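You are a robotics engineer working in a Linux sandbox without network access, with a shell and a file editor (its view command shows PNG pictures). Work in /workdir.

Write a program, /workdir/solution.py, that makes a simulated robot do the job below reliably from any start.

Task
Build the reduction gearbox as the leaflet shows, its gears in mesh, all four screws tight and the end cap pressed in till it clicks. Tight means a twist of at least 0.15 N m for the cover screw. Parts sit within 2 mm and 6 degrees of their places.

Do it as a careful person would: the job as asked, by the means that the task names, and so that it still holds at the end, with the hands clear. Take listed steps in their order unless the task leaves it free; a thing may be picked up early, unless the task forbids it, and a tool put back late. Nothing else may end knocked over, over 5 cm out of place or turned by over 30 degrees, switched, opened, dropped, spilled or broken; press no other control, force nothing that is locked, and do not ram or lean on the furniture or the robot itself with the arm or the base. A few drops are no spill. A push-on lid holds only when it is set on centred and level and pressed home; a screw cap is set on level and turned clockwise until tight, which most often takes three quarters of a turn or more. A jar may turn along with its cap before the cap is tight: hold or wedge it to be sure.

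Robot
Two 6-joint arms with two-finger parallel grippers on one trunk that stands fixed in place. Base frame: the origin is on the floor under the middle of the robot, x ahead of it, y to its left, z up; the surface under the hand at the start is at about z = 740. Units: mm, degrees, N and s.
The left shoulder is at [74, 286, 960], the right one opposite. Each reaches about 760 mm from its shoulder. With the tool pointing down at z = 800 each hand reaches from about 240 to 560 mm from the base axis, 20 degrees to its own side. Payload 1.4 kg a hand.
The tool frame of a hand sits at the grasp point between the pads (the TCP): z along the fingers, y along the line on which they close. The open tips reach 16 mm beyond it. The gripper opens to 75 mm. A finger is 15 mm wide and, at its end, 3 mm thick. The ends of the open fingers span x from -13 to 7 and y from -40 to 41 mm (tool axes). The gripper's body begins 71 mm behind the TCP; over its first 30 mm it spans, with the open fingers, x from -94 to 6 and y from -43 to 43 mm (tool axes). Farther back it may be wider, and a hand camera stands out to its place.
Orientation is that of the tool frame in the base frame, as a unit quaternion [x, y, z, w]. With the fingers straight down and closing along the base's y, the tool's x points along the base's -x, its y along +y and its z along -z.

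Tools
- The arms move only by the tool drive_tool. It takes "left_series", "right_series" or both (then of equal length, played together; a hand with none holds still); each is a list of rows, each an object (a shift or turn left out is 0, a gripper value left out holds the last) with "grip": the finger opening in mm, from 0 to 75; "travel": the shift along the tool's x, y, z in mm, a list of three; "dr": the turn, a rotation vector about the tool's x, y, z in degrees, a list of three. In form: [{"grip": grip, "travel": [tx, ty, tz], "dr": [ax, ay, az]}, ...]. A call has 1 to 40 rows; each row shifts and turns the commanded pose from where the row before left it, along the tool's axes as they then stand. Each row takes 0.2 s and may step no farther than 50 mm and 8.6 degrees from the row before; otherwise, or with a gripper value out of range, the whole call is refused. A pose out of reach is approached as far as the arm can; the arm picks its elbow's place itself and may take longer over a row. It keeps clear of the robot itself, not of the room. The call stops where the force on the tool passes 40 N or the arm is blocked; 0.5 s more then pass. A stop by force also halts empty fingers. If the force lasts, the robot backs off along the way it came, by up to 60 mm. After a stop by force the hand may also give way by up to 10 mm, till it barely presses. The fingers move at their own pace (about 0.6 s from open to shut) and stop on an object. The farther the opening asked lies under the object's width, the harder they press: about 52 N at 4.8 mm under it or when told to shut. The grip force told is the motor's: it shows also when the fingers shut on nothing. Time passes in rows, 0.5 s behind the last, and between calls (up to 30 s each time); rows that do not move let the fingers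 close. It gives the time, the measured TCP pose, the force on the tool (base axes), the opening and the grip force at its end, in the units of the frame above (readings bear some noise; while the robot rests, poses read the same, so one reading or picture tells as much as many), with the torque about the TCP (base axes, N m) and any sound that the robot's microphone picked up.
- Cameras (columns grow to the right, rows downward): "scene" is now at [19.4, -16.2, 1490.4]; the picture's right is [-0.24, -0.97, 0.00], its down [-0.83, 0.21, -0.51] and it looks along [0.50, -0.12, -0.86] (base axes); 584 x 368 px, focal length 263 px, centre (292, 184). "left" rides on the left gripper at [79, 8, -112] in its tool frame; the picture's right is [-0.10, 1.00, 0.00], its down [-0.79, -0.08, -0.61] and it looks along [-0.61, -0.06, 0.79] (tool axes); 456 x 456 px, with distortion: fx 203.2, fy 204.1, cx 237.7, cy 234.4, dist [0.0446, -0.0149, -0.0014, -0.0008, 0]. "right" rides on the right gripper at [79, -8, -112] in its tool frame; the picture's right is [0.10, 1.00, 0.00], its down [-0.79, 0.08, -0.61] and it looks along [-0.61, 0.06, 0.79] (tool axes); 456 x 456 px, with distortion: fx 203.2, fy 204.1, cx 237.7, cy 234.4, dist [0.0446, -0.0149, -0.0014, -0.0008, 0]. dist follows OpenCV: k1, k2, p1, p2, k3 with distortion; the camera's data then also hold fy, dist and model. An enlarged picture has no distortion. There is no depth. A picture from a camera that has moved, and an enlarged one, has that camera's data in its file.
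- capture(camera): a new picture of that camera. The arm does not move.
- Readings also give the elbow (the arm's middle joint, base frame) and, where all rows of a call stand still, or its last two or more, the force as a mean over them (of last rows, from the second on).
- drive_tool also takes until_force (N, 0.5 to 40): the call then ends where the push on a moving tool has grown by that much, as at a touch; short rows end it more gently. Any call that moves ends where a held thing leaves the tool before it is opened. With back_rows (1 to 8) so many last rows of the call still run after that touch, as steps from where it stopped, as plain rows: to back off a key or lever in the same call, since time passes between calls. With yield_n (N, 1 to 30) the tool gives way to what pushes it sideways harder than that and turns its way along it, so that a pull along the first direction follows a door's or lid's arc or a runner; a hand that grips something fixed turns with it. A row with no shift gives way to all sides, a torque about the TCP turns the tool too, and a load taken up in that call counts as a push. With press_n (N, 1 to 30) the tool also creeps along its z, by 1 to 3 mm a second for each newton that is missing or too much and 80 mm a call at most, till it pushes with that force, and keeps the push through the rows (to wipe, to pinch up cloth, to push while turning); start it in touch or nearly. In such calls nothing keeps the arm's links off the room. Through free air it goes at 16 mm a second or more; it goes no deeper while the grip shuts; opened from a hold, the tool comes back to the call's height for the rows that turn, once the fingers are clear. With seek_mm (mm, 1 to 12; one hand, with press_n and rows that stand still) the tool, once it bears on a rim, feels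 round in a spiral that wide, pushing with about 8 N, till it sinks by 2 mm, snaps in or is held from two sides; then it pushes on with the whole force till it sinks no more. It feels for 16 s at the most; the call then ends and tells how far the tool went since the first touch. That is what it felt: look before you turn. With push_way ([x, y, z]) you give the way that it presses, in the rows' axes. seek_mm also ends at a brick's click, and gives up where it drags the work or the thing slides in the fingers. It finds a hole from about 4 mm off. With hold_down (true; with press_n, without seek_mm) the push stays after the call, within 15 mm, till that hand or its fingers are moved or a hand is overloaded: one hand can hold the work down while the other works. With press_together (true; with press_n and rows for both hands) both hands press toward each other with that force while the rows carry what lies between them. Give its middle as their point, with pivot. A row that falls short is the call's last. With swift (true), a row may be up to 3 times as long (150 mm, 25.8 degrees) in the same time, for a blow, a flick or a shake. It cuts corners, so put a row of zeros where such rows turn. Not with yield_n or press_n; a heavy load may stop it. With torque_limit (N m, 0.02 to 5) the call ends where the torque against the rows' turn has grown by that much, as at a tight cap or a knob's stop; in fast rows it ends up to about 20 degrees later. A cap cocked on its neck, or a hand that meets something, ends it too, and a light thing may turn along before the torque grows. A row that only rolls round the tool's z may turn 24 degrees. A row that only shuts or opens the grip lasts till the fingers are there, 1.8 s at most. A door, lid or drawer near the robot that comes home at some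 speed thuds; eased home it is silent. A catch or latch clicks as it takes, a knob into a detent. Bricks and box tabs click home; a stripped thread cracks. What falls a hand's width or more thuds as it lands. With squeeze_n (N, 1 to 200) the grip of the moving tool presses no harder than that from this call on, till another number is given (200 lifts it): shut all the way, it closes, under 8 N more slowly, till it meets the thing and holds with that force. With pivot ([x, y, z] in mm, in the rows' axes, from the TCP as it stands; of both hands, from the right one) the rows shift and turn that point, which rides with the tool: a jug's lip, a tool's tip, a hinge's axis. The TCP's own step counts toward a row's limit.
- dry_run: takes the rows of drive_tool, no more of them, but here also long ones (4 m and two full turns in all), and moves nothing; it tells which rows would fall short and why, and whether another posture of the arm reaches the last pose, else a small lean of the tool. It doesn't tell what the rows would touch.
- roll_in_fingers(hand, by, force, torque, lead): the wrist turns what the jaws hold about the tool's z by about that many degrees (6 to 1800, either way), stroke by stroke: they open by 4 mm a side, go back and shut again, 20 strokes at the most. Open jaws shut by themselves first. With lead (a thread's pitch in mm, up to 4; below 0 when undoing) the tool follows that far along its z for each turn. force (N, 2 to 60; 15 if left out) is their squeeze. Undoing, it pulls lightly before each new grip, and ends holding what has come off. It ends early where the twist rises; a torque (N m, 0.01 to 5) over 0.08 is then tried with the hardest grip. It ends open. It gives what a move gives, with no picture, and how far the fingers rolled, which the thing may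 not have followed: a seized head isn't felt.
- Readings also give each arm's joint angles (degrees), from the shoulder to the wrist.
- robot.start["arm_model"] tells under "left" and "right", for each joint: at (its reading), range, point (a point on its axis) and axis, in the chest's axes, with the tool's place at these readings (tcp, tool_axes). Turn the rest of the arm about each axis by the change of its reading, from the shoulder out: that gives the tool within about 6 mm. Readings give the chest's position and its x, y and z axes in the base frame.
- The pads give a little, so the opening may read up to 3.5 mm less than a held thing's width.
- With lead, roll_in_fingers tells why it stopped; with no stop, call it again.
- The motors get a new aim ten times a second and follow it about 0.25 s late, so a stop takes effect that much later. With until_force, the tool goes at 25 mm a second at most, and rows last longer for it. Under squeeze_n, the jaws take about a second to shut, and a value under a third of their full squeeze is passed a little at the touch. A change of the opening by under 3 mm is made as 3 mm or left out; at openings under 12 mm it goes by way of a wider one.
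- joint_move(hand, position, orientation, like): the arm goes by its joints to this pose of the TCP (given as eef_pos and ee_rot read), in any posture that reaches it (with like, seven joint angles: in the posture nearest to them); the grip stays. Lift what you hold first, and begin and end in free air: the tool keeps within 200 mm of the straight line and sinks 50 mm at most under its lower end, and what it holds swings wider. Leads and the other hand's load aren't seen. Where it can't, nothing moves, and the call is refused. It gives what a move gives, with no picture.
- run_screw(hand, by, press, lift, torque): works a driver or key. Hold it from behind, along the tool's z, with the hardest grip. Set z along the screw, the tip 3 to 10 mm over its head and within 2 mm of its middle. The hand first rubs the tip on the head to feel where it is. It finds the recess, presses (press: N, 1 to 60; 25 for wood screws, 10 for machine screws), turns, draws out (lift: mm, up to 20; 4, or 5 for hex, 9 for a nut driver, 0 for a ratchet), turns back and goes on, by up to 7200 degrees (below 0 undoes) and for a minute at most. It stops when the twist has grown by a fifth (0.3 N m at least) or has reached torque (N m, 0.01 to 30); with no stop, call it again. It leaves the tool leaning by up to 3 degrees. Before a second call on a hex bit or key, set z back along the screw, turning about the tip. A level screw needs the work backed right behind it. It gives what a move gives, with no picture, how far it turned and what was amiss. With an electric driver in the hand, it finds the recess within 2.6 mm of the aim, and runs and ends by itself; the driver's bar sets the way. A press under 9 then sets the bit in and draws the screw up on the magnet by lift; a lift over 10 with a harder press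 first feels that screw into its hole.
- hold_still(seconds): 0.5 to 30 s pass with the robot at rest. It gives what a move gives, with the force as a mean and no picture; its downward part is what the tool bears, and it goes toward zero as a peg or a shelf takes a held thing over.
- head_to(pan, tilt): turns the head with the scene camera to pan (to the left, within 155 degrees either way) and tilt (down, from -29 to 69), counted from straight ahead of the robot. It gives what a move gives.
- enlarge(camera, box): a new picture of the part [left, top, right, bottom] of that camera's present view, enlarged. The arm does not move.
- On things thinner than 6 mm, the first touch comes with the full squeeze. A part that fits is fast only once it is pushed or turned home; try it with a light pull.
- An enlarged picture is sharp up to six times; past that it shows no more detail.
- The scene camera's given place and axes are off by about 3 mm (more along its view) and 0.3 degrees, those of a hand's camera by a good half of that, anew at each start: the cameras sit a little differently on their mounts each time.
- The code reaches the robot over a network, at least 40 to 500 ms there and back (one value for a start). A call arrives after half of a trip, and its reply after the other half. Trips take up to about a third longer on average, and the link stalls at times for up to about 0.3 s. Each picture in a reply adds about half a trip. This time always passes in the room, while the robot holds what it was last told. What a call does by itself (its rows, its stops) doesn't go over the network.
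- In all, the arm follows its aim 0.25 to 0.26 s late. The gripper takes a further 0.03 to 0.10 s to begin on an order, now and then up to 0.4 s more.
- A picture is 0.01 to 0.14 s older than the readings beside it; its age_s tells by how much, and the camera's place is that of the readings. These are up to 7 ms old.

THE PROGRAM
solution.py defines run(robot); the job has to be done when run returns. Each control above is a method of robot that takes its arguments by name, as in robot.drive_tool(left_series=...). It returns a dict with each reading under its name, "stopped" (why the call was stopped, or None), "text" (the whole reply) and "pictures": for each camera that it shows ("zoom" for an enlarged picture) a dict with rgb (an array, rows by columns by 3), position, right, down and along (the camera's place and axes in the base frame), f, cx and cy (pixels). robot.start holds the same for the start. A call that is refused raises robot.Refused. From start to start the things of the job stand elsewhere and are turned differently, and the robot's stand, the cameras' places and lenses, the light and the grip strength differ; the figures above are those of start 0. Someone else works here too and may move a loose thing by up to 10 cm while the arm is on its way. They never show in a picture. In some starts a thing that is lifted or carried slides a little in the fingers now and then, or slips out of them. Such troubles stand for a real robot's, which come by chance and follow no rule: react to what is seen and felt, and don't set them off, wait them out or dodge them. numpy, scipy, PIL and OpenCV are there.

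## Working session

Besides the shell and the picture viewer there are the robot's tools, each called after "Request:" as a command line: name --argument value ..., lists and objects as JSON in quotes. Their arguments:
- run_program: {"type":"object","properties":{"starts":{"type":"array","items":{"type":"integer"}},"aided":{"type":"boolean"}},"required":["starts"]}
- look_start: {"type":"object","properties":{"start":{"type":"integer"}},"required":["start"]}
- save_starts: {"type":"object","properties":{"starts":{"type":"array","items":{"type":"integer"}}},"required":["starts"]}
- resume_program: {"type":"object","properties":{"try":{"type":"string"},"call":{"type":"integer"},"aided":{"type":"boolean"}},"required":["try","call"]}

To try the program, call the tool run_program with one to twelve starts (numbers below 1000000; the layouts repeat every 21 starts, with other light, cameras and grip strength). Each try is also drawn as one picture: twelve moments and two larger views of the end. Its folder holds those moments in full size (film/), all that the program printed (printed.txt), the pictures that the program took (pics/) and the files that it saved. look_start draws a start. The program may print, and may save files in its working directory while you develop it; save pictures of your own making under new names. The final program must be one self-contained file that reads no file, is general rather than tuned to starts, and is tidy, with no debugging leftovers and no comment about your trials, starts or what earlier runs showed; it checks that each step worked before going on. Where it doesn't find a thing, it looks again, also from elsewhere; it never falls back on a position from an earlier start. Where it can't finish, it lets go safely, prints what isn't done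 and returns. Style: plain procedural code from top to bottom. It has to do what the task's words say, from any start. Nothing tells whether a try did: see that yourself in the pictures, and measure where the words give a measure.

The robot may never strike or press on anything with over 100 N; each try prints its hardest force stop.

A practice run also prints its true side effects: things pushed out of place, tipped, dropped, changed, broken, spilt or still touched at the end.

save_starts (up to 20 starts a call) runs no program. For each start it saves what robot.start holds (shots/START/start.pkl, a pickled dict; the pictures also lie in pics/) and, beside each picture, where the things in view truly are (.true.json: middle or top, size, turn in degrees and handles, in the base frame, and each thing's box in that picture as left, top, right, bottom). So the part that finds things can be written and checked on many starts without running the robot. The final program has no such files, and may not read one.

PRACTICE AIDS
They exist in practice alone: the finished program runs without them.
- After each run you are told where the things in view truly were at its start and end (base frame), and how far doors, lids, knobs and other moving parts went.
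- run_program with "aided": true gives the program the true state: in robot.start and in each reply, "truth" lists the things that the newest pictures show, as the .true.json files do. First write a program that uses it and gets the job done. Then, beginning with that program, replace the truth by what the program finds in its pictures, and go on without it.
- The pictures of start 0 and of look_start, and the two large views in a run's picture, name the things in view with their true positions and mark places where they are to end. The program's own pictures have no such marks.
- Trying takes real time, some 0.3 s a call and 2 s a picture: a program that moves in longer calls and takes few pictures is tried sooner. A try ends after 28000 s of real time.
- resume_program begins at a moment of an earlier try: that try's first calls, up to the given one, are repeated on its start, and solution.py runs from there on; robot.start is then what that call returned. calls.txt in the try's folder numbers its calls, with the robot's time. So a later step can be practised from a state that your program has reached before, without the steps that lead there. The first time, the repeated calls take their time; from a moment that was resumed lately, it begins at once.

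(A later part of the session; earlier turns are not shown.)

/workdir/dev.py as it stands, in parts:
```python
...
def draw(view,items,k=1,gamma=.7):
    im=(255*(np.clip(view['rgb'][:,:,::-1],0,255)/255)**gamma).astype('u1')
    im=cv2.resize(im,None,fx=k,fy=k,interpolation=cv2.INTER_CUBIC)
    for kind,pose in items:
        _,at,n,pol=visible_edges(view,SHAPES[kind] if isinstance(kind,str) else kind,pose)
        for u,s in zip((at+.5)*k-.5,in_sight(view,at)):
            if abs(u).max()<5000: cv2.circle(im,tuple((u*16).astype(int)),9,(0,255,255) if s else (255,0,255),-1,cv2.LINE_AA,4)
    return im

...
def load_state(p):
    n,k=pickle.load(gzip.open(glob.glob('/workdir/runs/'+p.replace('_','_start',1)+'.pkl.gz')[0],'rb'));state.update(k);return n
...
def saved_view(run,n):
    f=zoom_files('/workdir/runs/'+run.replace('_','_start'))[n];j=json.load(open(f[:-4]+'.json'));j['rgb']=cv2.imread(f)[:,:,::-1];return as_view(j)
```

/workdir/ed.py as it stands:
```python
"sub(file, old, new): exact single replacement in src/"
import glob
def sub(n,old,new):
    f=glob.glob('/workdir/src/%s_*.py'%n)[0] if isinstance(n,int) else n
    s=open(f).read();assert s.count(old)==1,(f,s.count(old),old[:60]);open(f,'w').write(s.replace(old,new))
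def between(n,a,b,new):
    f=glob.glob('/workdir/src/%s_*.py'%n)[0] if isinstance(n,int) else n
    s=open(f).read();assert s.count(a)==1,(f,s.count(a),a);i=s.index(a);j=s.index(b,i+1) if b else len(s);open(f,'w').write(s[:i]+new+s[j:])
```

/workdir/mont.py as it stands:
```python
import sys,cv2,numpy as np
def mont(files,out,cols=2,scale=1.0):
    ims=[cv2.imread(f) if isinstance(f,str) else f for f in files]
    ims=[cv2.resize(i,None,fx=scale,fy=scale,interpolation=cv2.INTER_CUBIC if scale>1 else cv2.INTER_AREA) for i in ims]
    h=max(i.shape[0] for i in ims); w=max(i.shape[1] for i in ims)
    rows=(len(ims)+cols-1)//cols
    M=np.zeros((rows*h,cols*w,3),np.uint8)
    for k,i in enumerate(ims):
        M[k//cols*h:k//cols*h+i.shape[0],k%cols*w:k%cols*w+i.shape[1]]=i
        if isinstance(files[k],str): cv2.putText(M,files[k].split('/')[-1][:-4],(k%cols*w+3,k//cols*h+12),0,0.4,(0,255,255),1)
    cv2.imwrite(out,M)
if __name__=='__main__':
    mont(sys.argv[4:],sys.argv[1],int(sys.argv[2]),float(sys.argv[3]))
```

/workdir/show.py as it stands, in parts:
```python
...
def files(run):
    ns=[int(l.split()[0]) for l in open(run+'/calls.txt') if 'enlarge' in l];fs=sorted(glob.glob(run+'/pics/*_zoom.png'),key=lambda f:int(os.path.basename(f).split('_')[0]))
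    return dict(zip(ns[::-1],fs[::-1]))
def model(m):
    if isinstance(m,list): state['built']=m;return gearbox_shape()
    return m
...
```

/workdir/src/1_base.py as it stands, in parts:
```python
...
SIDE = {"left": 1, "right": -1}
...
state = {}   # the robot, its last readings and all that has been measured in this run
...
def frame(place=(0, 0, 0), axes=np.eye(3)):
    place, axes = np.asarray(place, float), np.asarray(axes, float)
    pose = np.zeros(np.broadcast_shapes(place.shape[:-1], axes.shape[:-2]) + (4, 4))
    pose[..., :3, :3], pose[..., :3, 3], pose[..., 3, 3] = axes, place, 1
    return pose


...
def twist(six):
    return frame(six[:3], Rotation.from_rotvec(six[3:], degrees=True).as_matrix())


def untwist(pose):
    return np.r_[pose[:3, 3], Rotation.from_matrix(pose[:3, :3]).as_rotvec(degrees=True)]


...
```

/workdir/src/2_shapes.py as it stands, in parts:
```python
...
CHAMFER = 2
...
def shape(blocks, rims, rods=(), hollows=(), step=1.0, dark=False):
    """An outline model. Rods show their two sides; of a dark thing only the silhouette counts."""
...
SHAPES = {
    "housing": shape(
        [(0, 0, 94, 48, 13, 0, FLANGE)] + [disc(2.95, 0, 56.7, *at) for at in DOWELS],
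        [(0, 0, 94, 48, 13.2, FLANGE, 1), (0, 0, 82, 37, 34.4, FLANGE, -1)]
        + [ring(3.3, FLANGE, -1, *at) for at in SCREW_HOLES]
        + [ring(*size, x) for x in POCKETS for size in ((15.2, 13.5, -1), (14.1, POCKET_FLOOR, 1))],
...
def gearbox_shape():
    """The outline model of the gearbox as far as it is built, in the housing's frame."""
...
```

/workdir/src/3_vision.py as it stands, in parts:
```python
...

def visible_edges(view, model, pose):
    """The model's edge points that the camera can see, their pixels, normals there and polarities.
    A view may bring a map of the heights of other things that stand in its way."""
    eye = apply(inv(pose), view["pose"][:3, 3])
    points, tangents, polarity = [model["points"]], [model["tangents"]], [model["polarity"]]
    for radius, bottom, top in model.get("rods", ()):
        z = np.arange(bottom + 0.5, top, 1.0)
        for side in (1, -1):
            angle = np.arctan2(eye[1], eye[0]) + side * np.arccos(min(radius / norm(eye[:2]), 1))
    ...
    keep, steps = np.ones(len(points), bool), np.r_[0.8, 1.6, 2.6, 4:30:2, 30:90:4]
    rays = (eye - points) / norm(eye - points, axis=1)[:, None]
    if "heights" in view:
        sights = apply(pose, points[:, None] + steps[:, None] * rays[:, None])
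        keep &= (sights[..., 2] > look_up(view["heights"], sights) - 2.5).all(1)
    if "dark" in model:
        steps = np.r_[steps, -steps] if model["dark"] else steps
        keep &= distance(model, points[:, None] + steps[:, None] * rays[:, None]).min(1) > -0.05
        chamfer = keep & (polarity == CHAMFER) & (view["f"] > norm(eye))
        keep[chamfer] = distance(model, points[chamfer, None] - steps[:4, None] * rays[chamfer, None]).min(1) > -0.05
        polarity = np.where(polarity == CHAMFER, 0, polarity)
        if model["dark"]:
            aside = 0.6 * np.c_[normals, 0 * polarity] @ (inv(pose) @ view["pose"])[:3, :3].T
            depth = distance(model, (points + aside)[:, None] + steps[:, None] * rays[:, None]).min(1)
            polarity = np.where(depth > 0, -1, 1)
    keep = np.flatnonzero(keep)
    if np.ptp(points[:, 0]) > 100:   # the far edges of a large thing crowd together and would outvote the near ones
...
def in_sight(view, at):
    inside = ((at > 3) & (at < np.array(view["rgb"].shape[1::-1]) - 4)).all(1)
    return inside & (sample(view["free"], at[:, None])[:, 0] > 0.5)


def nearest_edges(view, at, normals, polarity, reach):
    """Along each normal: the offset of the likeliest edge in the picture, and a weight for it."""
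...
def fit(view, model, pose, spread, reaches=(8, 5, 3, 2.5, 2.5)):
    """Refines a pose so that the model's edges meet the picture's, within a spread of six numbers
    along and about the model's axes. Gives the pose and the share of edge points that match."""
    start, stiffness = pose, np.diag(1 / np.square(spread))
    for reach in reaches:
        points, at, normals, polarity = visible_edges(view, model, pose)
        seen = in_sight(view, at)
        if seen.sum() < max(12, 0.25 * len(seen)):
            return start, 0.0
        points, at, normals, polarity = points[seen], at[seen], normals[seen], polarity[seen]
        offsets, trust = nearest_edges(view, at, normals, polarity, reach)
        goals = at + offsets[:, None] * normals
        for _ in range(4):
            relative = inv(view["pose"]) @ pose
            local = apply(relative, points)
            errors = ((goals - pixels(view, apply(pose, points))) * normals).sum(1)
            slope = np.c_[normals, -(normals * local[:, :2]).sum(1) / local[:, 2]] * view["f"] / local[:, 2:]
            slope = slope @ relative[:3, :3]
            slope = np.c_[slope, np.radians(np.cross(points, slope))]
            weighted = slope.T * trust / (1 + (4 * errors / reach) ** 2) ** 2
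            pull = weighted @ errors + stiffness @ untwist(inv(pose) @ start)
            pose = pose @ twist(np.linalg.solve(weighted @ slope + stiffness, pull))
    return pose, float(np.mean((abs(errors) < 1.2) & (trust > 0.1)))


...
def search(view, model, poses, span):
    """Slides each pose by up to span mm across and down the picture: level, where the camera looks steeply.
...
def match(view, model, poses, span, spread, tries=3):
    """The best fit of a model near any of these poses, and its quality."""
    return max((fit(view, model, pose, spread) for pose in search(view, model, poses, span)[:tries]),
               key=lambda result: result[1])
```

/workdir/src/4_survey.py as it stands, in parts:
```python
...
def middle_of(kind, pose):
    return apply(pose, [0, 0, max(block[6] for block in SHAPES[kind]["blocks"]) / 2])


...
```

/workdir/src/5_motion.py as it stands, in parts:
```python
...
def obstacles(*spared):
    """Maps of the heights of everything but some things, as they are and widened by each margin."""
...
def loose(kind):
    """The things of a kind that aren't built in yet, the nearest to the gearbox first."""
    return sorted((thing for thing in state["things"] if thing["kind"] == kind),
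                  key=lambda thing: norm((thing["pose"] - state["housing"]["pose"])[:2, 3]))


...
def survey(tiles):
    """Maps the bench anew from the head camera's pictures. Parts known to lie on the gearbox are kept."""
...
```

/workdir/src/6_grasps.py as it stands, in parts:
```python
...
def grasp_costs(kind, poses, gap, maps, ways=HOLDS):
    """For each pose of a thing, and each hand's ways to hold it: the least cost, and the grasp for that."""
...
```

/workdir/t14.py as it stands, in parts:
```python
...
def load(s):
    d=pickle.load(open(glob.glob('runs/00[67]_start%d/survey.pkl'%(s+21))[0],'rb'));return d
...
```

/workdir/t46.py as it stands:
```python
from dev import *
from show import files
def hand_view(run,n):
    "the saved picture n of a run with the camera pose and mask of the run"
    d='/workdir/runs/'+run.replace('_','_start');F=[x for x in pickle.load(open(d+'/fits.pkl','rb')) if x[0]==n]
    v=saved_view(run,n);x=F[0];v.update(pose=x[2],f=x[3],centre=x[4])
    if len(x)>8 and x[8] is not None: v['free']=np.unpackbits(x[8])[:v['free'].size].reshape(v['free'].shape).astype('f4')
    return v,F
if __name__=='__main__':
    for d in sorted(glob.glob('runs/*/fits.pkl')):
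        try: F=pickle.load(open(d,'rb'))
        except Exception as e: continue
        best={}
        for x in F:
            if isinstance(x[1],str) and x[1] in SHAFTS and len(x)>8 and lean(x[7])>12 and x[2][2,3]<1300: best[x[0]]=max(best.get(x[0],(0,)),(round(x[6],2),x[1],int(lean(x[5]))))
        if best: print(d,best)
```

View /workdir/v/a.png

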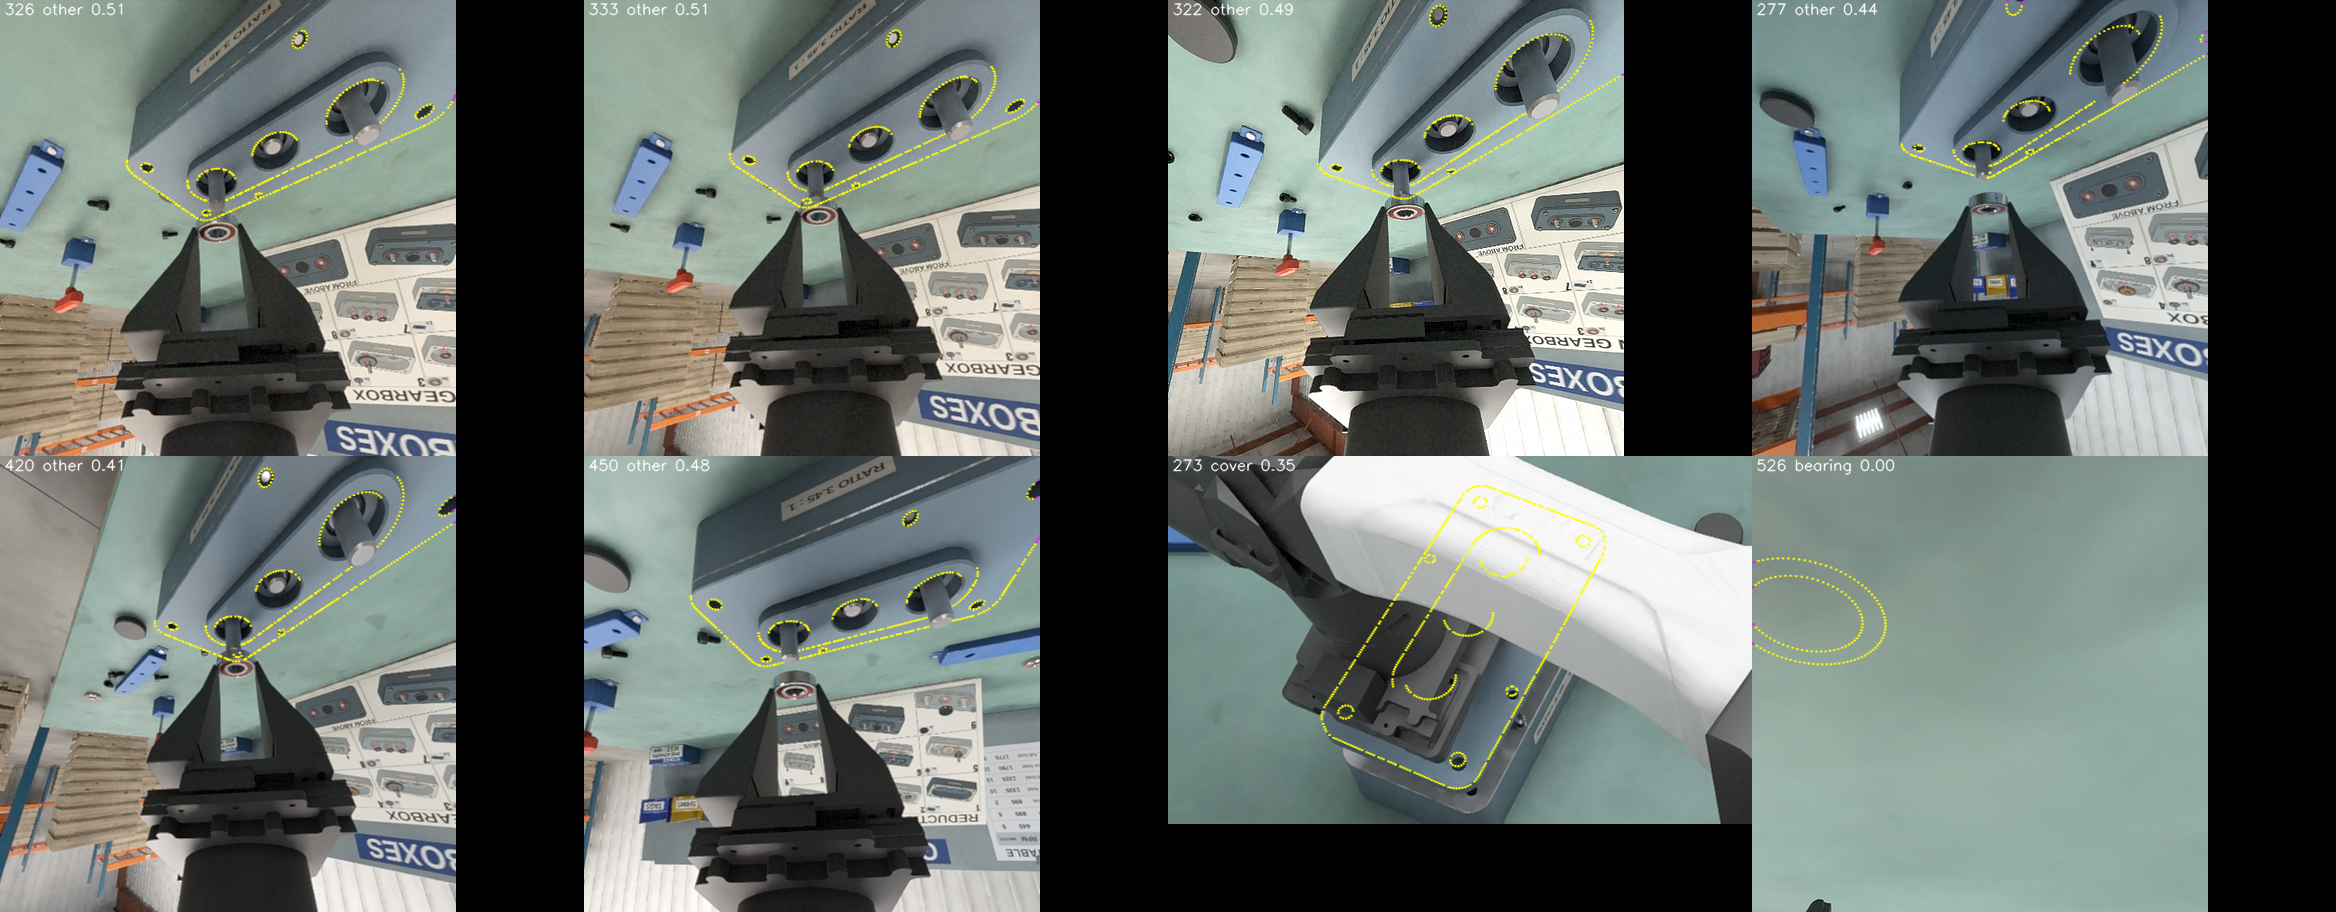

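```bash
cd /workdir && cat t33.py; cat > t49.py <<'E'
from t46 import *
ims=[]
for run,n in (('033_100',326),('033_103',322),('033_108',277),('033_110',450)):
    v,F=hand_view(run,n);state['built']=F[0][1];m=gearbox_shape();p=max(F,key=lambda x:x[6])[5]
    pts,at,nr,pol=visible_edges(v,m,p);s=in_sight(v,at);at,nr,pol=at[s],nr[s],pol[s]
    off,tr=nearest_edges(v,at,nr,pol,2.5)
    k=3;im=draw(v,[],k)
    for a,o,t in zip(at,off,tr): cv2.circle(im,tuple(((a+.5)*k-.5).round().astype(int)),2,(0,0,255) if t<=.1 else (0,255,0) if abs(o)<1.2 else (255,0,255),-1)
    ims.append(im[:720,300:])
mont(ims,'v/a.png',2,1)
E
python t49.py
```

```text
"regression of near gearbox/cover looks with perturbed guesses"
import sys
from dev import *
from show import files,model
def cases():
    out=[]
    for run in ('031_63','031_70','031_77','031_81'):
        R='runs/'+run.replace('_','_start');F=pickle.load(open(R+'/fits.pkl','rb'));fs=files(R);by={}
        for f in F: by.setdefault(f[0],[]).append(f)
        for n,L in by.items():
            if not(isinstance(L[0][1],list) or L[0][1]=='cover') or n not in fs or L[0][2][2,3]>1300: continue
            b=max(L,key=lambda f:f[6]);out.append((run,n,fs[n],L[0][8],b))
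    return out
def view_of(c):
    run,n,f,free,b=c;rgb=cv2.imread(f)[:,:,::-1].astype('f4')
    return dict(rgb=cv2.GaussianBlur(rgb,(0,0),.7),pose=b[2],f=b[3],centre=b[4],free=np.unpackbits(free)[:rgb.shape[0]*rgb.shape[1]].reshape(rgb.shape[:2]).astype('f4'))
if __name__=='__main__':
    C=cases();rng=np.random.default_rng(0)
    C=[c for c in C if c[4][6]>.45];C=[c for i,c in enumerate(C) if c[4][6]<.7 and i%2==0 or i%8==0]
    bad=[];Q=[];t=time.time();E=[]
    for c in C:
        b=c[4];m=model(b[1]);m=SHAPES[m] if isinstance(m,str) else m;v=view_of(c)
        for span,amp in ((8,3),(20,9)):
            g=b[5]@twist(rng.uniform(-1,1,6)*[amp,amp,2.5,.3,.3,1])
            p,q=match(v,m,[g],span,(6,6,5,.7,.7,2));e=norm((inv(b[5])@p)[:3,3])
            Q.append((q,b[6]));E.append(e)
            if e>2.5 or q<.45: bad.append((c[0],c[1],span,round(e,1),round(q,2),round(b[6],2)))
    print(len(Q),'bad',len(bad),bad,'q',np.percentile(Q,[5,25,50],axis=0).T,'e',np.percentile(E,[50,90]),'%.0fs'%(time.time()-t))
```

View /workdir/v/a.png

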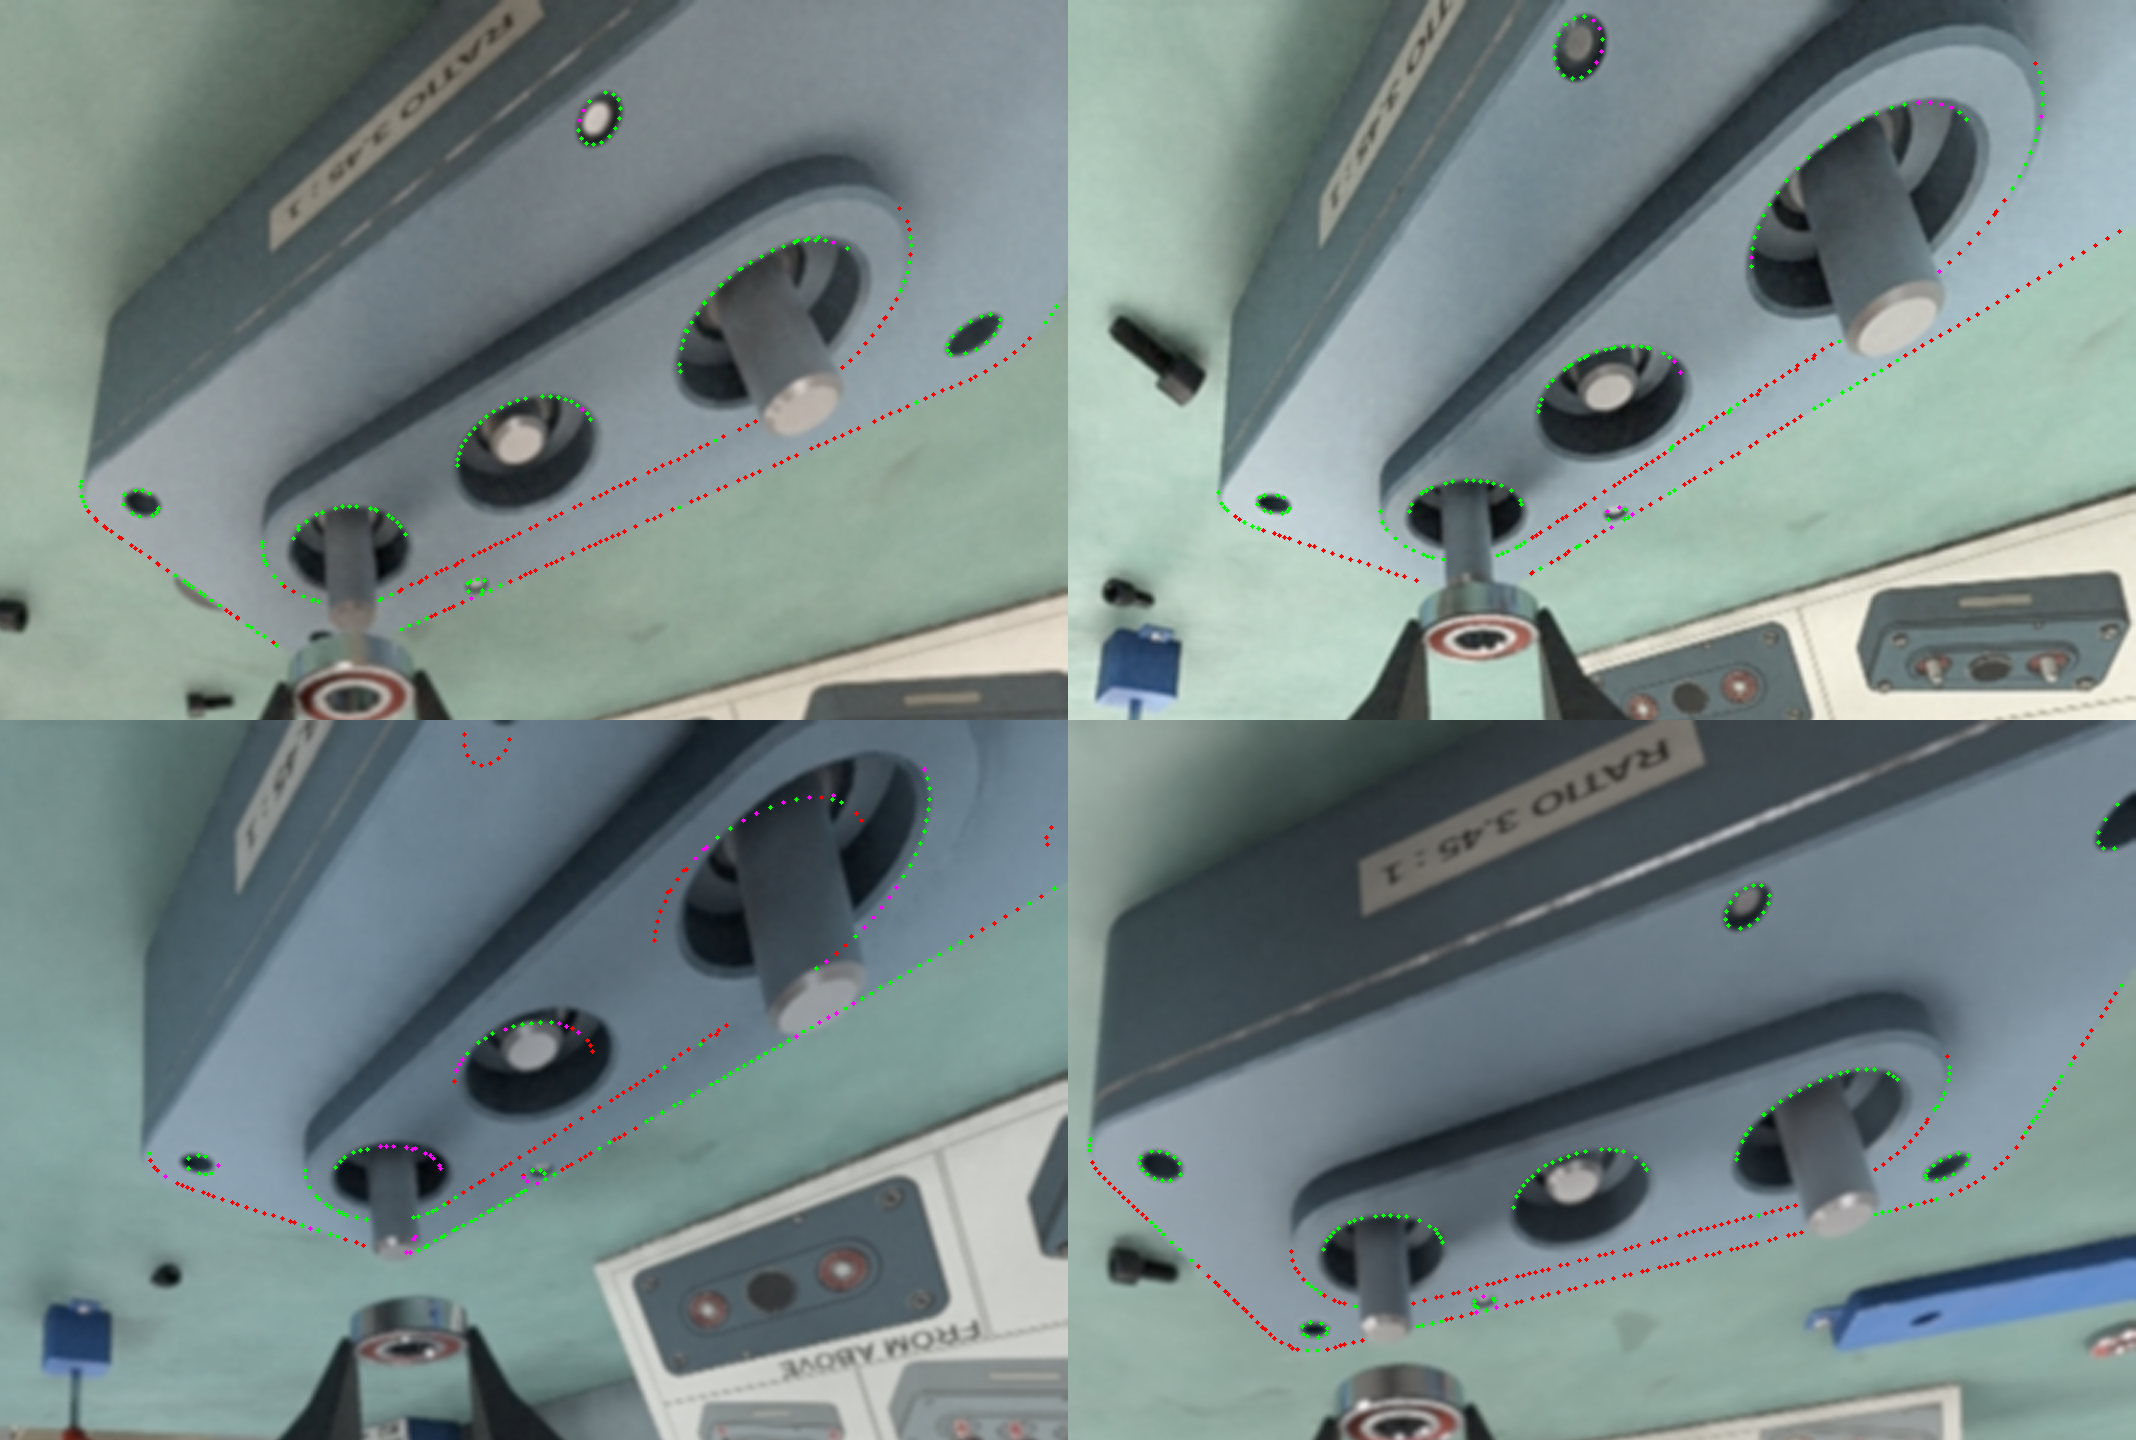

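```bash
cd /workdir && python - <<'E'
from ed import *
sub(3,'''def visible_edges(view, model, pose):''','''def visible_edges(view, model, pose, exact=False):''')
sub(3,'''(polarity == CHAMFER) & (view["f"] > norm(eye))''','''(polarity == CHAMFER) & (exact and view["f"] > norm(eye))''')
sub(3,'''        points, at, normals, polarity = visible_edges(view, model, pose)
        seen =''','''        points, at, normals, polarity = visible_edges(view, model, pose, exact=reach < 4)
        seen =''')
s=open('dev.py').read().replace("else kind,pose)","else kind,pose,True)");open('dev.py','w').write(s)
E
cat > t33.py <<'E'
"regression of near gearbox/cover looks with perturbed guesses: python t33.py boost strict"
import sys
import dev
from dev import *
from show import files,model
def cases(runs=('031_63','031_70','031_77','031_81','033_100','033_103','033_108','033_110','033_106','033_109')):
    out=[]
    for run in runs:
        R='runs/'+run.replace('_','_start');F=pickle.load(open(R+'/fits.pkl','rb'));fs=files(R);by={}
        for f in F: by.setdefault(f[0],[]).append(f)
        for n,L in by.items():
            if not(isinstance(L[0][1],list) or L[0][1]=='cover') or n not in fs or L[0][2][2,3]>1300: continue
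            b=max(L,key=lambda f:f[6]);out.append((run,n,fs[n],L[0][8],b))
    return out
def view_of(c,boost=0):
    run,n,f,free,b=c;rgb=cv2.imread(f)[:,:,::-1].astype('f4');rgb=cv2.GaussianBlur(rgb,(0,0),.7)
    rgb=np.maximum(rgb+boost*(rgb-rgb.mean(2,keepdims=True)),0)
    return dict(rgb=rgb,pose=b[2],f=b[3],centre=b[4],free=np.unpackbits(free)[:rgb.shape[0]*rgb.shape[1]].reshape(rgb.shape[:2]).astype('f4'))
if __name__=='__main__':
    boost=float(sys.argv[1])
    if sys.argv[2]=='1':
        old=dev.visible_edges;dev.visible_edges=lambda v,m,p,exact=True:old(v,m,p,True)
    C=cases();rng=np.random.default_rng(0)
    C=[c for c in C if c[4][6]>.46];C=[c for i,c in enumerate(C) if c[4][6]<.62 and i%2==0 or i%24==0]
    bad=[];Q=[];t=time.time();E=[]
    for c in C:
        b=c[4];m=model(b[1]);m=SHAPES[m] if isinstance(m,str) else m;v=view_of(c,boost)
        for span,amp in ((8,3),(20,9)):
            g=b[5]@twist(rng.uniform(-1,1,6)*[amp,amp,2.5,.3,.3,1])
            p,q=match(v,m,[g],span,(6,6,5,.7,.7,2));e=norm((inv(b[5])@p)[:3,3])
            Q.append((q,b[6]));E.append(e)
            if e>2.5 or q<.45: bad.append((c[0],c[1],span,round(float(e),1),round(q,2),round(b[6],2)))
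    print(sys.argv[1:],len(Q),'bad',len(bad),bad,'q',np.percentile(Q,[5,25,50],axis=0).T,'e',np.percentile(E,[50,90]),'%.0fs'%(time.time()-t))
E
(python t33.py 0 1; python t33.py 0 0) > v/o1.txt & (python t33.py 2 1; python t33.py 2 0) > v/o2.txt; wait; cat v/o1.txt v/o2.txt
```

```text
['0', '1'] 178 bad 11 [('031_70', 498, 8, 4.8, 0.64, 0.79), ('031_70', 498, 20, 14.0, 0.53, 0.79), ('031_77', 158, 20, 4.7, 0.69, 0.97), ('031_81', 630, 20, 3.5, 0.47, 0.61), ('031_81', 636, 20, 21.5, 0.26, 0.53), ('031_81', 640, 8, 5.2, 0.34, 0.53), ('033_100', 266, 20, 3.0, 0.75, 0.54), ('033_100', 660, 20, 15.6, 0.32, 0.72), ('033_110', 338, 20, 2.6, 0.54, 0.64), ('033_106', 152, 8, 2.9, 0.86, 0.58), ('033_106', 152, 20, 2.9, 0.86, 0.58)] q [[0.49 0.57 0.65]
 [0.49 0.56 0.63]] e [0.14 1.47] 89s
['0', '0'] 178 bad 8 [('031_70', 498, 8, 4.1, 0.68, 0.79), ('031_77', 158, 20, 4.7, 0.69, 0.97), ('033_100', 266, 20, 3.0, 0.76, 0.54), ('033_100', 660, 20, 11.5, 0.34, 0.72), ('033_103', 374, 8, 2.3, 0.42, 0.61), ('033_110', 338, 20, 3.1, 0.56, 0.64), ('033_106', 152, 8, 2.9, 0.86, 0.58), ('033_106', 152, 20, 2.9, 0.86, 0.58)] q [[0.5  0.58 0.69]
 [0.49 0.56 0.63]] e [0.16 1.55] 83s
['2', '1'] 178 bad 7 [('031_70', 498, 8, 5.6, 0.65, 0.79), ('031_77', 158, 20, 11.2, 0.64, 0.97), ('031_81', 630, 20, 3.5, 0.64, 0.61), ('033_100', 266, 20, 2.8, 0.96, 0.54), ('033_100', 660, 20, 11.0, 0.39, 0.72), ('033_110', 338, 20, 3.9, 0.66, 0.64), ('033_106', 152, 8, 2.9, 0.86, 0.58)] q [[0.65 0.79 0.83]
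 [0.49 0.56 0.63]] e [0.26 1.57] 90s
['2', '0'] 178 bad 8 [('031_70', 498, 8, 5.3, 0.71, 0.79), ('031_77', 158, 20, 11.2, 0.64, 0.97), ('031_81', 630, 20, 4.4, 0.68, 0.61), ('033_100', 266, 20, 2.7, 0.96, 0.54), ('033_100', 660, 20, 12.5, 0.28, 0.72), ('033_110', 338, 20, 3.8, 0.67, 0.64), ('033_106', 152, 8, 2.9, 0.86, 0.58), ('033_106', 409, 8, 2.6, 0.89, 0.56)] q [[0.66 0.8  0.84]
 [0.49 0.56 0.63]] e [0.32 1.7 ] 84s
```

```bash
cd /workdir && cat > t50.py <<'E'
from t33 import *
C=[c for c in cases() if (c[0],c[1]) in [('031_70',498),('031_77',158),('031_81',630),('033_100',660),('033_110',338),('033_103',374),('031_81',636),('033_108',277)]]
rng=np.random.default_rng(1);S=(6,6,5,.7,.7,2)
def m0(v,m,g,span): return match(v,m,[g],span,S)
def m1(v,m,g,span): return fit(v,m,search(v,m,[g],span)[0],S,(16,12,8,5,3,2.5,2.5))
def m2(v,m,g,span): return match(v,m,[g@frame(Z*r) for r in (0,-3,3)],span,S)
def m3(v,m,g,span): return max([fit(v,m,p,S,(14,10,8,5,3,2.5,2.5)) for p in search(v,m,[g@frame(Z*r) for r in (0,-3,3)],span)]+[fit(v,m,g,S,(14,10,8,5,3,2.5,2.5))],key=lambda r:r[1])
ims=[]
for c in C:
    b=c[4];m=model(b[1]);m=SHAPES[m] if isinstance(m,str) else m;v=view_of(c,2)
    G=[(span,b[5]@twist(rng.uniform(-1,1,6)*[amp,amp,2.5,.3,.3,1])) for span,amp in ((8,3),(20,9))*3]
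    R=[[f(v,m,g,span) for span,g in G] for f in (m0,m1,m2,m3)]
    best=max(sum(R,[]),key=lambda r:r[1]);print(c[0],c[1],'best q %.2f'%best[1],untwist(inv(b[5])@best[0]).round(1))
    for r in R: print('   ',' '.join('%4.1f/%.2f'%(norm((inv(best[0])@p)[:3,3]),q) for p,q in r))
    ims.append(draw(v,[(m,best[0])]))
mont(ims,'v/a.png',4,1)
E
python t50.py
```

```text
031_70 498 best q 0.88 [-0.4 -0.5 -0.5 -0.   0.2 -0.2]
     0.0/0.87  0.4/0.86  0.1/0.88 20.5/0.31  0.8/0.88  0.0/0.88
     0.1/0.88  0.3/0.86  0.1/0.86 19.4/0.34  0.0/0.88  0.0/0.87
     0.0/0.87  0.4/0.86  0.1/0.88 19.3/0.33  0.8/0.88  0.0/0.88
     0.1/0.88  0.4/0.88  0.1/0.88  4.3/0.52  0.6/0.88  0.0/0.88
031_77 158 best q 0.98 [ 0.  -0.   0.  -0.1 -0.  -0. ]
     0.1/0.98  0.0/0.98  0.0/0.98  4.8/0.67  0.0/0.98  0.0/0.98
     0.0/0.98  0.0/0.98  0.0/0.98  4.3/0.69  0.0/0.98  0.0/0.98
     0.1/0.98  0.0/0.98  0.0/0.98  4.6/0.68  0.0/0.98  0.0/0.98
     0.0/0.98  0.0/0.98  0.0/0.98  1.4/0.75  0.0/0.98  0.0/0.98
031_81 630 best q 0.85 [-1.1 -1.1 -0.7 -0.5 -0.1  0.2]
     2.4/0.84  2.4/0.83  2.4/0.84  2.5/0.83  0.0/0.85  2.5/0.83
     2.4/0.83  2.5/0.83  2.4/0.82  2.4/0.83  2.5/0.82  2.5/0.82
     2.4/0.84  2.5/0.84  2.4/0.84  2.5/0.83  0.0/0.85  2.5/0.83
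     2.4/0.83  2.5/0.82  2.4/0.83  2.4/0.84  2.5/0.82  2.5/0.82
031_81 636 best q 0.85 [ 1.4  0.2  0.3 -0.  -0.1  0.2]
     0.0/0.84  0.6/0.79  0.0/0.85 14.0/0.42  0.0/0.85  0.1/0.84
     0.0/0.85  0.0/0.84  0.0/0.85  1.2/0.80  0.0/0.84  0.2/0.84
     0.0/0.85  0.0/0.85  0.0/0.85  2.1/0.63  0.0/0.85  0.1/0.84
     0.0/0.85  0.0/0.85  0.0/0.85  0.4/0.85  0.0/0.85  0.0/0.84
033_100 660 best q 0.89 [ 0.  -0.1 -0.1 -0.  -0.   0. ]
     0.0/0.88  0.0/0.88  0.0/0.88  0.0/0.88  0.0/0.88  0.1/0.88
     0.0/0.88  0.0/0.88  0.0/0.89  0.0/0.88  0.0/0.88  0.0/0.88
     0.0/0.88  0.0/0.88  0.0/0.88  0.0/0.88  0.0/0.88  0.1/0.88
     0.1/0.88  0.0/0.88  0.0/0.88  0.0/0.88  0.0/0.88  0.1/0.88
033_103 374 best q 0.86 [ 0.9  0.9  0.9  0.2 -0.2 -0. ]
     0.1/0.84  0.0/0.85  0.0/0.85  0.0/0.84  0.0/0.85  0.0/0.85
     0.1/0.85  0.0/0.85  0.0/0.85  0.0/0.85  0.0/0.85  0.0/0.85
     0.1/0.84  0.0/0.85  0.0/0.85  0.0/0.85  0.0/0.85  0.0/0.85
     0.0/0.85  0.0/0.86  0.0/0.85  0.0/0.85  0.0/0.85  0.0/0.85
033_108 277 best q 0.76 [ 5.1  4.   3.1  0.8  0.5 -0.5]
     0.1/0.75  0.2/0.73  0.0/0.75  0.0/0.75 10.1/0.49  0.0/0.75
     0.1/0.75  0.0/0.75  0.0/0.75  0.0/0.75  0.6/0.73  0.0/0.75
     0.1/0.75  0.1/0.75  0.0/0.75  0.0/0.76  0.1/0.75  0.1/0.76
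     0.1/0.75  0.0/0.75  0.0/0.75  0.0/0.76  0.9/0.75  0.0/0.75
033_110 338 best q 0.98 [-0.3 -1.6 -0.3  0.   0.2  0.1]
     0.0/0.98  0.0/0.98  0.0/0.98  0.0/0.97  0.0/0.98  0.5/0.84
     0.0/0.98  0.0/0.98  0.0/0.98  0.0/0.98  0.0/0.98  0.0/0.98
     0.0/0.98  0.0/0.98  0.0/0.98  0.0/0.98  0.0/0.98  0.1/0.87
     0.0/0.98  0.0/0.98  0.0/0.98  0.0/0.98  0.0/0.98  0.0/0.98
```

View /workdir/v/a.png

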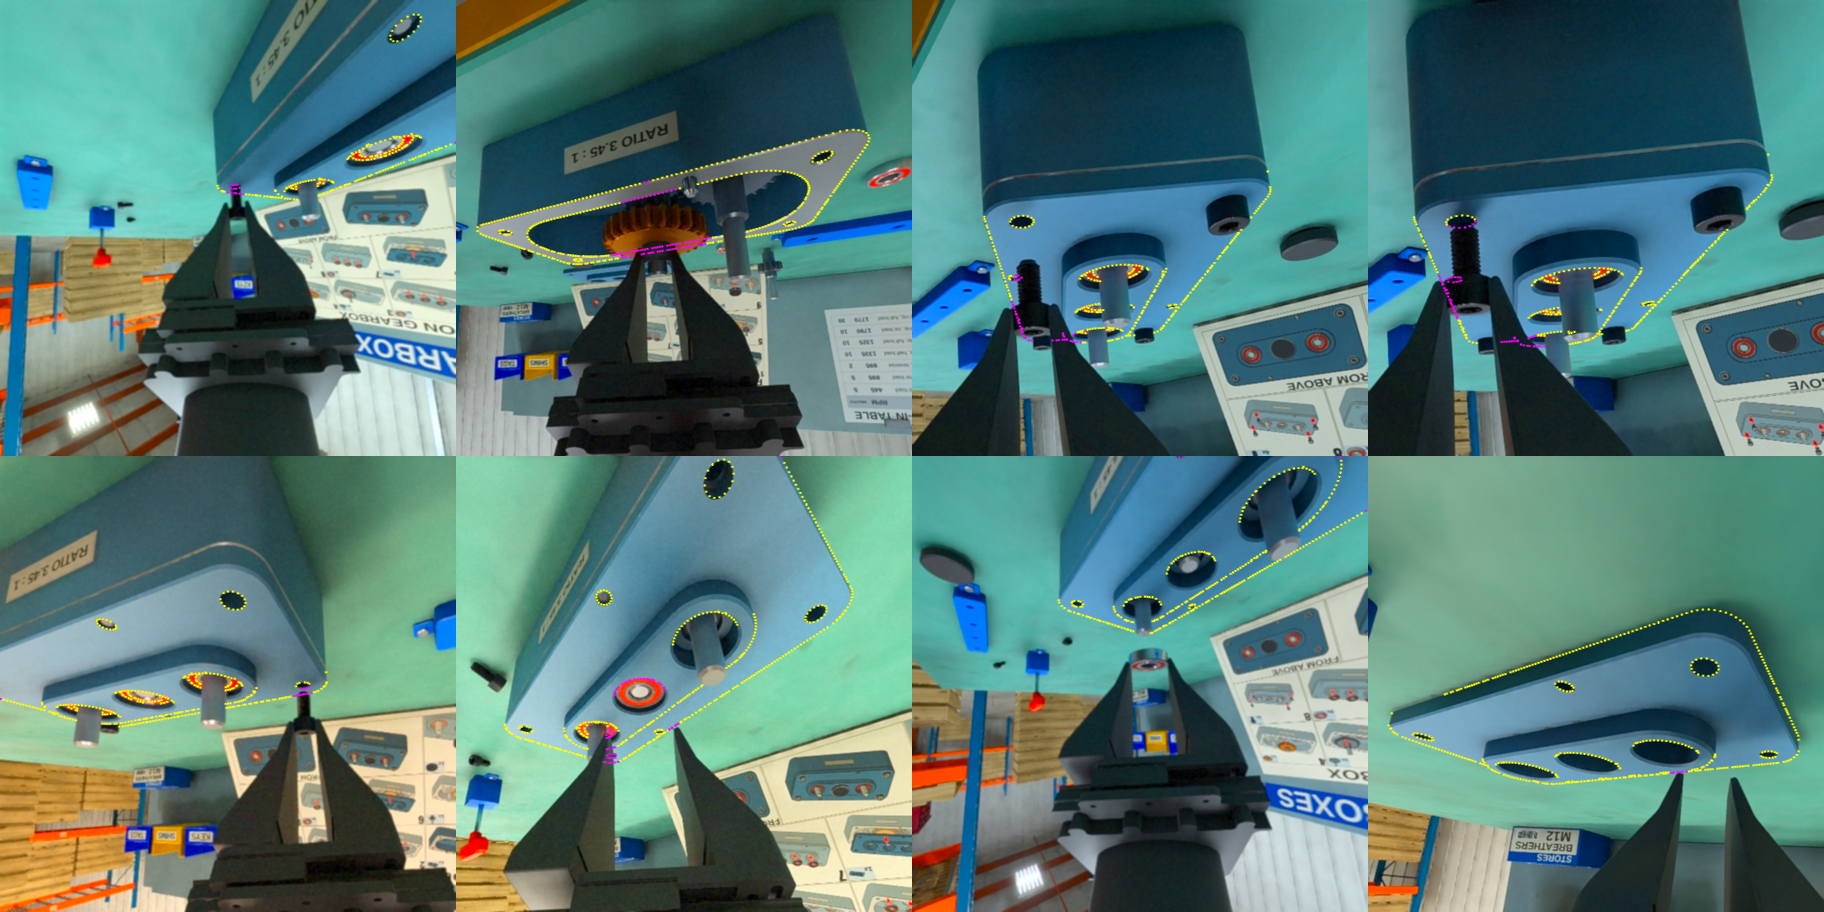

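```bash
cd /workdir && cat > t51.py <<'E'
from t33 import *
rng=np.random.default_rng(0);R={}
for run in ('031_63','031_70','033_100','033_103','033_108','033_110','033_106','033_109','033_107'):
    D='runs/'+run.replace('_','_start');F=pickle.load(open(D+'/fits.pkl','rb'));fs=files(D);by={}
    for f in F: by.setdefault(f[0],[]).append(f)
    for n,L in by.items():
        kind=L[0][1]
        if not isinstance(kind,str) or kind in('bearing','cover','housing') or L[0][2][2,3]>1300 or n not in fs: continue
        b=max(L,key=lambda f:f[6])
        if b[6]<.45 or kind=='screw' and n%5: continue
        g=b[5]@twist(np.r_[rng.uniform(-3,3,2),rng.uniform(-1,1),rng.uniform(-1,1,2),0]);row=[]
        for boost in (0,1,2):
            p,q=match(view_of((run,n,fs[n],L[0][8],b),boost),SHAPES[kind],[g],6,(3,3,3,3,3,.01));row+=[q,norm(middle_of(kind,p)-middle_of(kind,b[5]))]
        R.setdefault(kind,[]).append(row)
for k,r in R.items(): print(k,len(r));print(np.percentile(r,[5,50,90,100],axis=0))
E
python t51.py
```

```text
output 53
[[0.74 0.   0.75 0.   0.77 0.  ]
 [0.86 0.   0.87 0.01 0.88 0.01]
 [0.89 0.02 0.91 0.03 0.91 0.03]
 [0.91 1.15 0.92 1.13 0.93 1.13]]
cluster 51
[[0.72 0.   0.75 0.   0.73 0.01]
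 [0.84 0.01 0.85 0.02 0.84 0.03]
 [0.9  1.86 0.9  1.83 0.91 1.8 ]
 [0.93 2.33 0.93 2.29 0.91 2.3 ]]
pinion 42
[[0.64 0.   0.65 0.   0.66 0.01]
 [0.76 0.02 0.77 0.03 0.79 0.06]
 [0.81 0.36 0.83 0.16 0.84 0.22]
 [0.83 0.68 0.86 0.93 0.87 0.94]]
screw 88
[[0.47 0.02 0.48 0.01 0.49 0.02]
 [0.62 0.43 0.62 0.45 0.62 0.44]
 [0.86 1.92 0.87 2.11 0.87 2.03]
 [1.   3.57 1.   3.54 1.   3.61]]
cap 19
[[0.78 0.   0.78 0.   0.79 0.  ]
 [0.93 0.02 0.93 0.02 0.93 0.02]
 [0.98 0.05 0.98 0.05 0.98 0.06]
 [1.   0.1  1.   0.09 1.   0.08]]
```

```bash
cd /workdir && cat t37.py; grep -n "enlarge" runs/033_start101/calls.txt | head -24 | tr '\n' ' '; grep SURVEY runs/033_start101/log.txt | cut -c1-330 | head -4; cat > t52.py <<'E'
from dev import *
load_state('033_101/step0');state['ready']={'right'}
state['read'].update({h+'_opening':75 for h in SIDE})
tiles=[saved_view('033_101',n) for n in range(49,55)]
survey(tiles)
for t in state['things']: print(t['kind'],middle_of(t['kind'],t['pose']).round())
part=min(loose('bearing'),key=lambda t:norm(t['pose'][:2,3]-[424,-118]))
maps=obstacles(part)
c,g=grasp_costs('bearing',[part['pose']],6,maps);print(c)
cv2.imwrite('v/a.png',np.hstack([np.clip((maps[0]-735)*3,0,255)[150:700,300:1300]]).astype('u1'))
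E
python t52.py
```

```text
from layouts import *
cv2.setNumThreads(1)
s=int(sys.argv[1]);kinds=sys.argv[2:]
layout(s);d=load(s);tiles=[as_view(p) for p in d['tiles']];state['things']=[]
old=find_round;ims=[]
def find_round(view,masks,kind,patch,racks):
    t=time.time();r=old(view,masks,kind,patch,racks)
    if kind in kinds:
        print(kind,(MAP_CORNER-patch.mean(0)[::-1]).round(),len(patch),'%.2f'%r[1],r[0] is not None and (middle_of(kind,r[0]).round(),round(lean(r[0]))),'%.1fs'%(time.time()-t))
        c=patch.mean(0).astype(int);im=draw(view,[(kind,r[0])] if r[0] is not None else [],3);ims.append(im[max(0,3*c[1]-170):3*c[1]+170,max(0,3*c[0]-170):3*c[0]+170])
    return r
import dev;dev.find_round=find_round
t=time.time();survey(tiles);print(time.time()-t)
mont([cv2.resize(i,(340,340)) for i in ims],'v/a.png',5,1)
5:5 10.0 s enlarge 6:6 10.1 s enlarge 7:7 10.2 s enlarge 8:8 10.3 s enlarge 9:9 10.4 s enlarge 10:10 10.5 s enlarge 11:11 23.9 s enlarge 13:13 30.1 s enlarge 14:14 30.2 s enlarge 16:16 33.9 s enlarge 18:18 38.0 s enlarge 20:20 43.5 s enlarge 22:22 69.9 s enlarge 24:24 71.3 s enlarge 28:28 78.5 s enlarge 34:34 91.8 s enlarge 36:36 93.0 s enlarge 38:38 94.3 s enlarge 42:42 99.2 s enlarge 48:48 115.1 s enlarge 49:49 115.2 s enlarge 50:50 115.3 s enlarge 51:51 115.5 s enlarge 52:52 115.5 s enlarge [10 10s]  SURVEY 13s yaw 87.9 hou[ 528 -191] cov[ 654 -228] bea[388 153] bea[717 142] bea[414  20] bea[ 426 -124] bea[361  93] bea[346 -83] clu[677 -69] out[538 -10]L19 cap[ 349 -317] pin[432 239] scr[ 359 -188]L77 scr[ 434 -270]L78 scr[ 379 -559]L77 scr[ 585 -430]L79
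[20 43s]  SURVEY 16s yaw 87.3 hou[ 532 -187] cov[ 655 -225] bea[720 144] bea[395 158] bea[419  24] bea[366  98] bea[ 429 -119] bea[350 -78] clu[679 -67] out[542  -6]L21 cap[ 351 -311] pin[439 243] scr[ 378 -552]L76 scr[ 362 -183]L77 scr[ 436 -264]L77 scr[ 584 -425]L80
[53 115s]  SURVEY 10s yaw 87.3 hou[ 532 -187] cov[ 655 -225] bea[490 161] bea[395 158] bea[720 144] bea[366  98] bea[ 429 -119] bea[350 -78] clu[679 -67] out[ 491 -373] cap[ 351 -311] pin[439 243] scr[ 378 -552]L76 scr[ 362 -182]L77 scr[ 436 -264]L78 scr[ 584 -425]L79
[62 146s]  SURVEY 11s yaw 87.4 hou[ 532 -186] cov[ 654 -224] bea[490 161] bea[394 158] bea[720 145] bea[366  98] bea[ 428 -119] bea[350 -78] clu[679 -66] out[ 491 -373] cap[ 351 -311] pin[439 243] scr[ 378 -552]L77 scr[ 362 -182]L77 scr[ 435 -264]L78 scr[ 584 -425]L80
housing [ 528. -191.  768.]
cover [ 654. -228.  749.]
bearing [485. 157. 744.]
bearing [388. 153. 744.]
bearing [717. 142. 744.]
bearing [ 426. -124.  744.]
bearing [361.  93. 744.]
bearing [346. -83. 744.]
cluster [678. -69. 768.]
output [ 491. -379.  780.]
cap [ 349. -317.  746.]
pinion [432. 239. 780.]
screw [ 359. -188.  746.]
screw [ 434. -270.  746.]
screw [ 379. -559.  746.]
screw [ 585. -430.  746.]
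[[ inf  inf  inf  inf  inf  inf  inf  inf  inf 0.12 0.05 0.2  0.39 0.61 0.87 0.17 1.05 1.19]]
```

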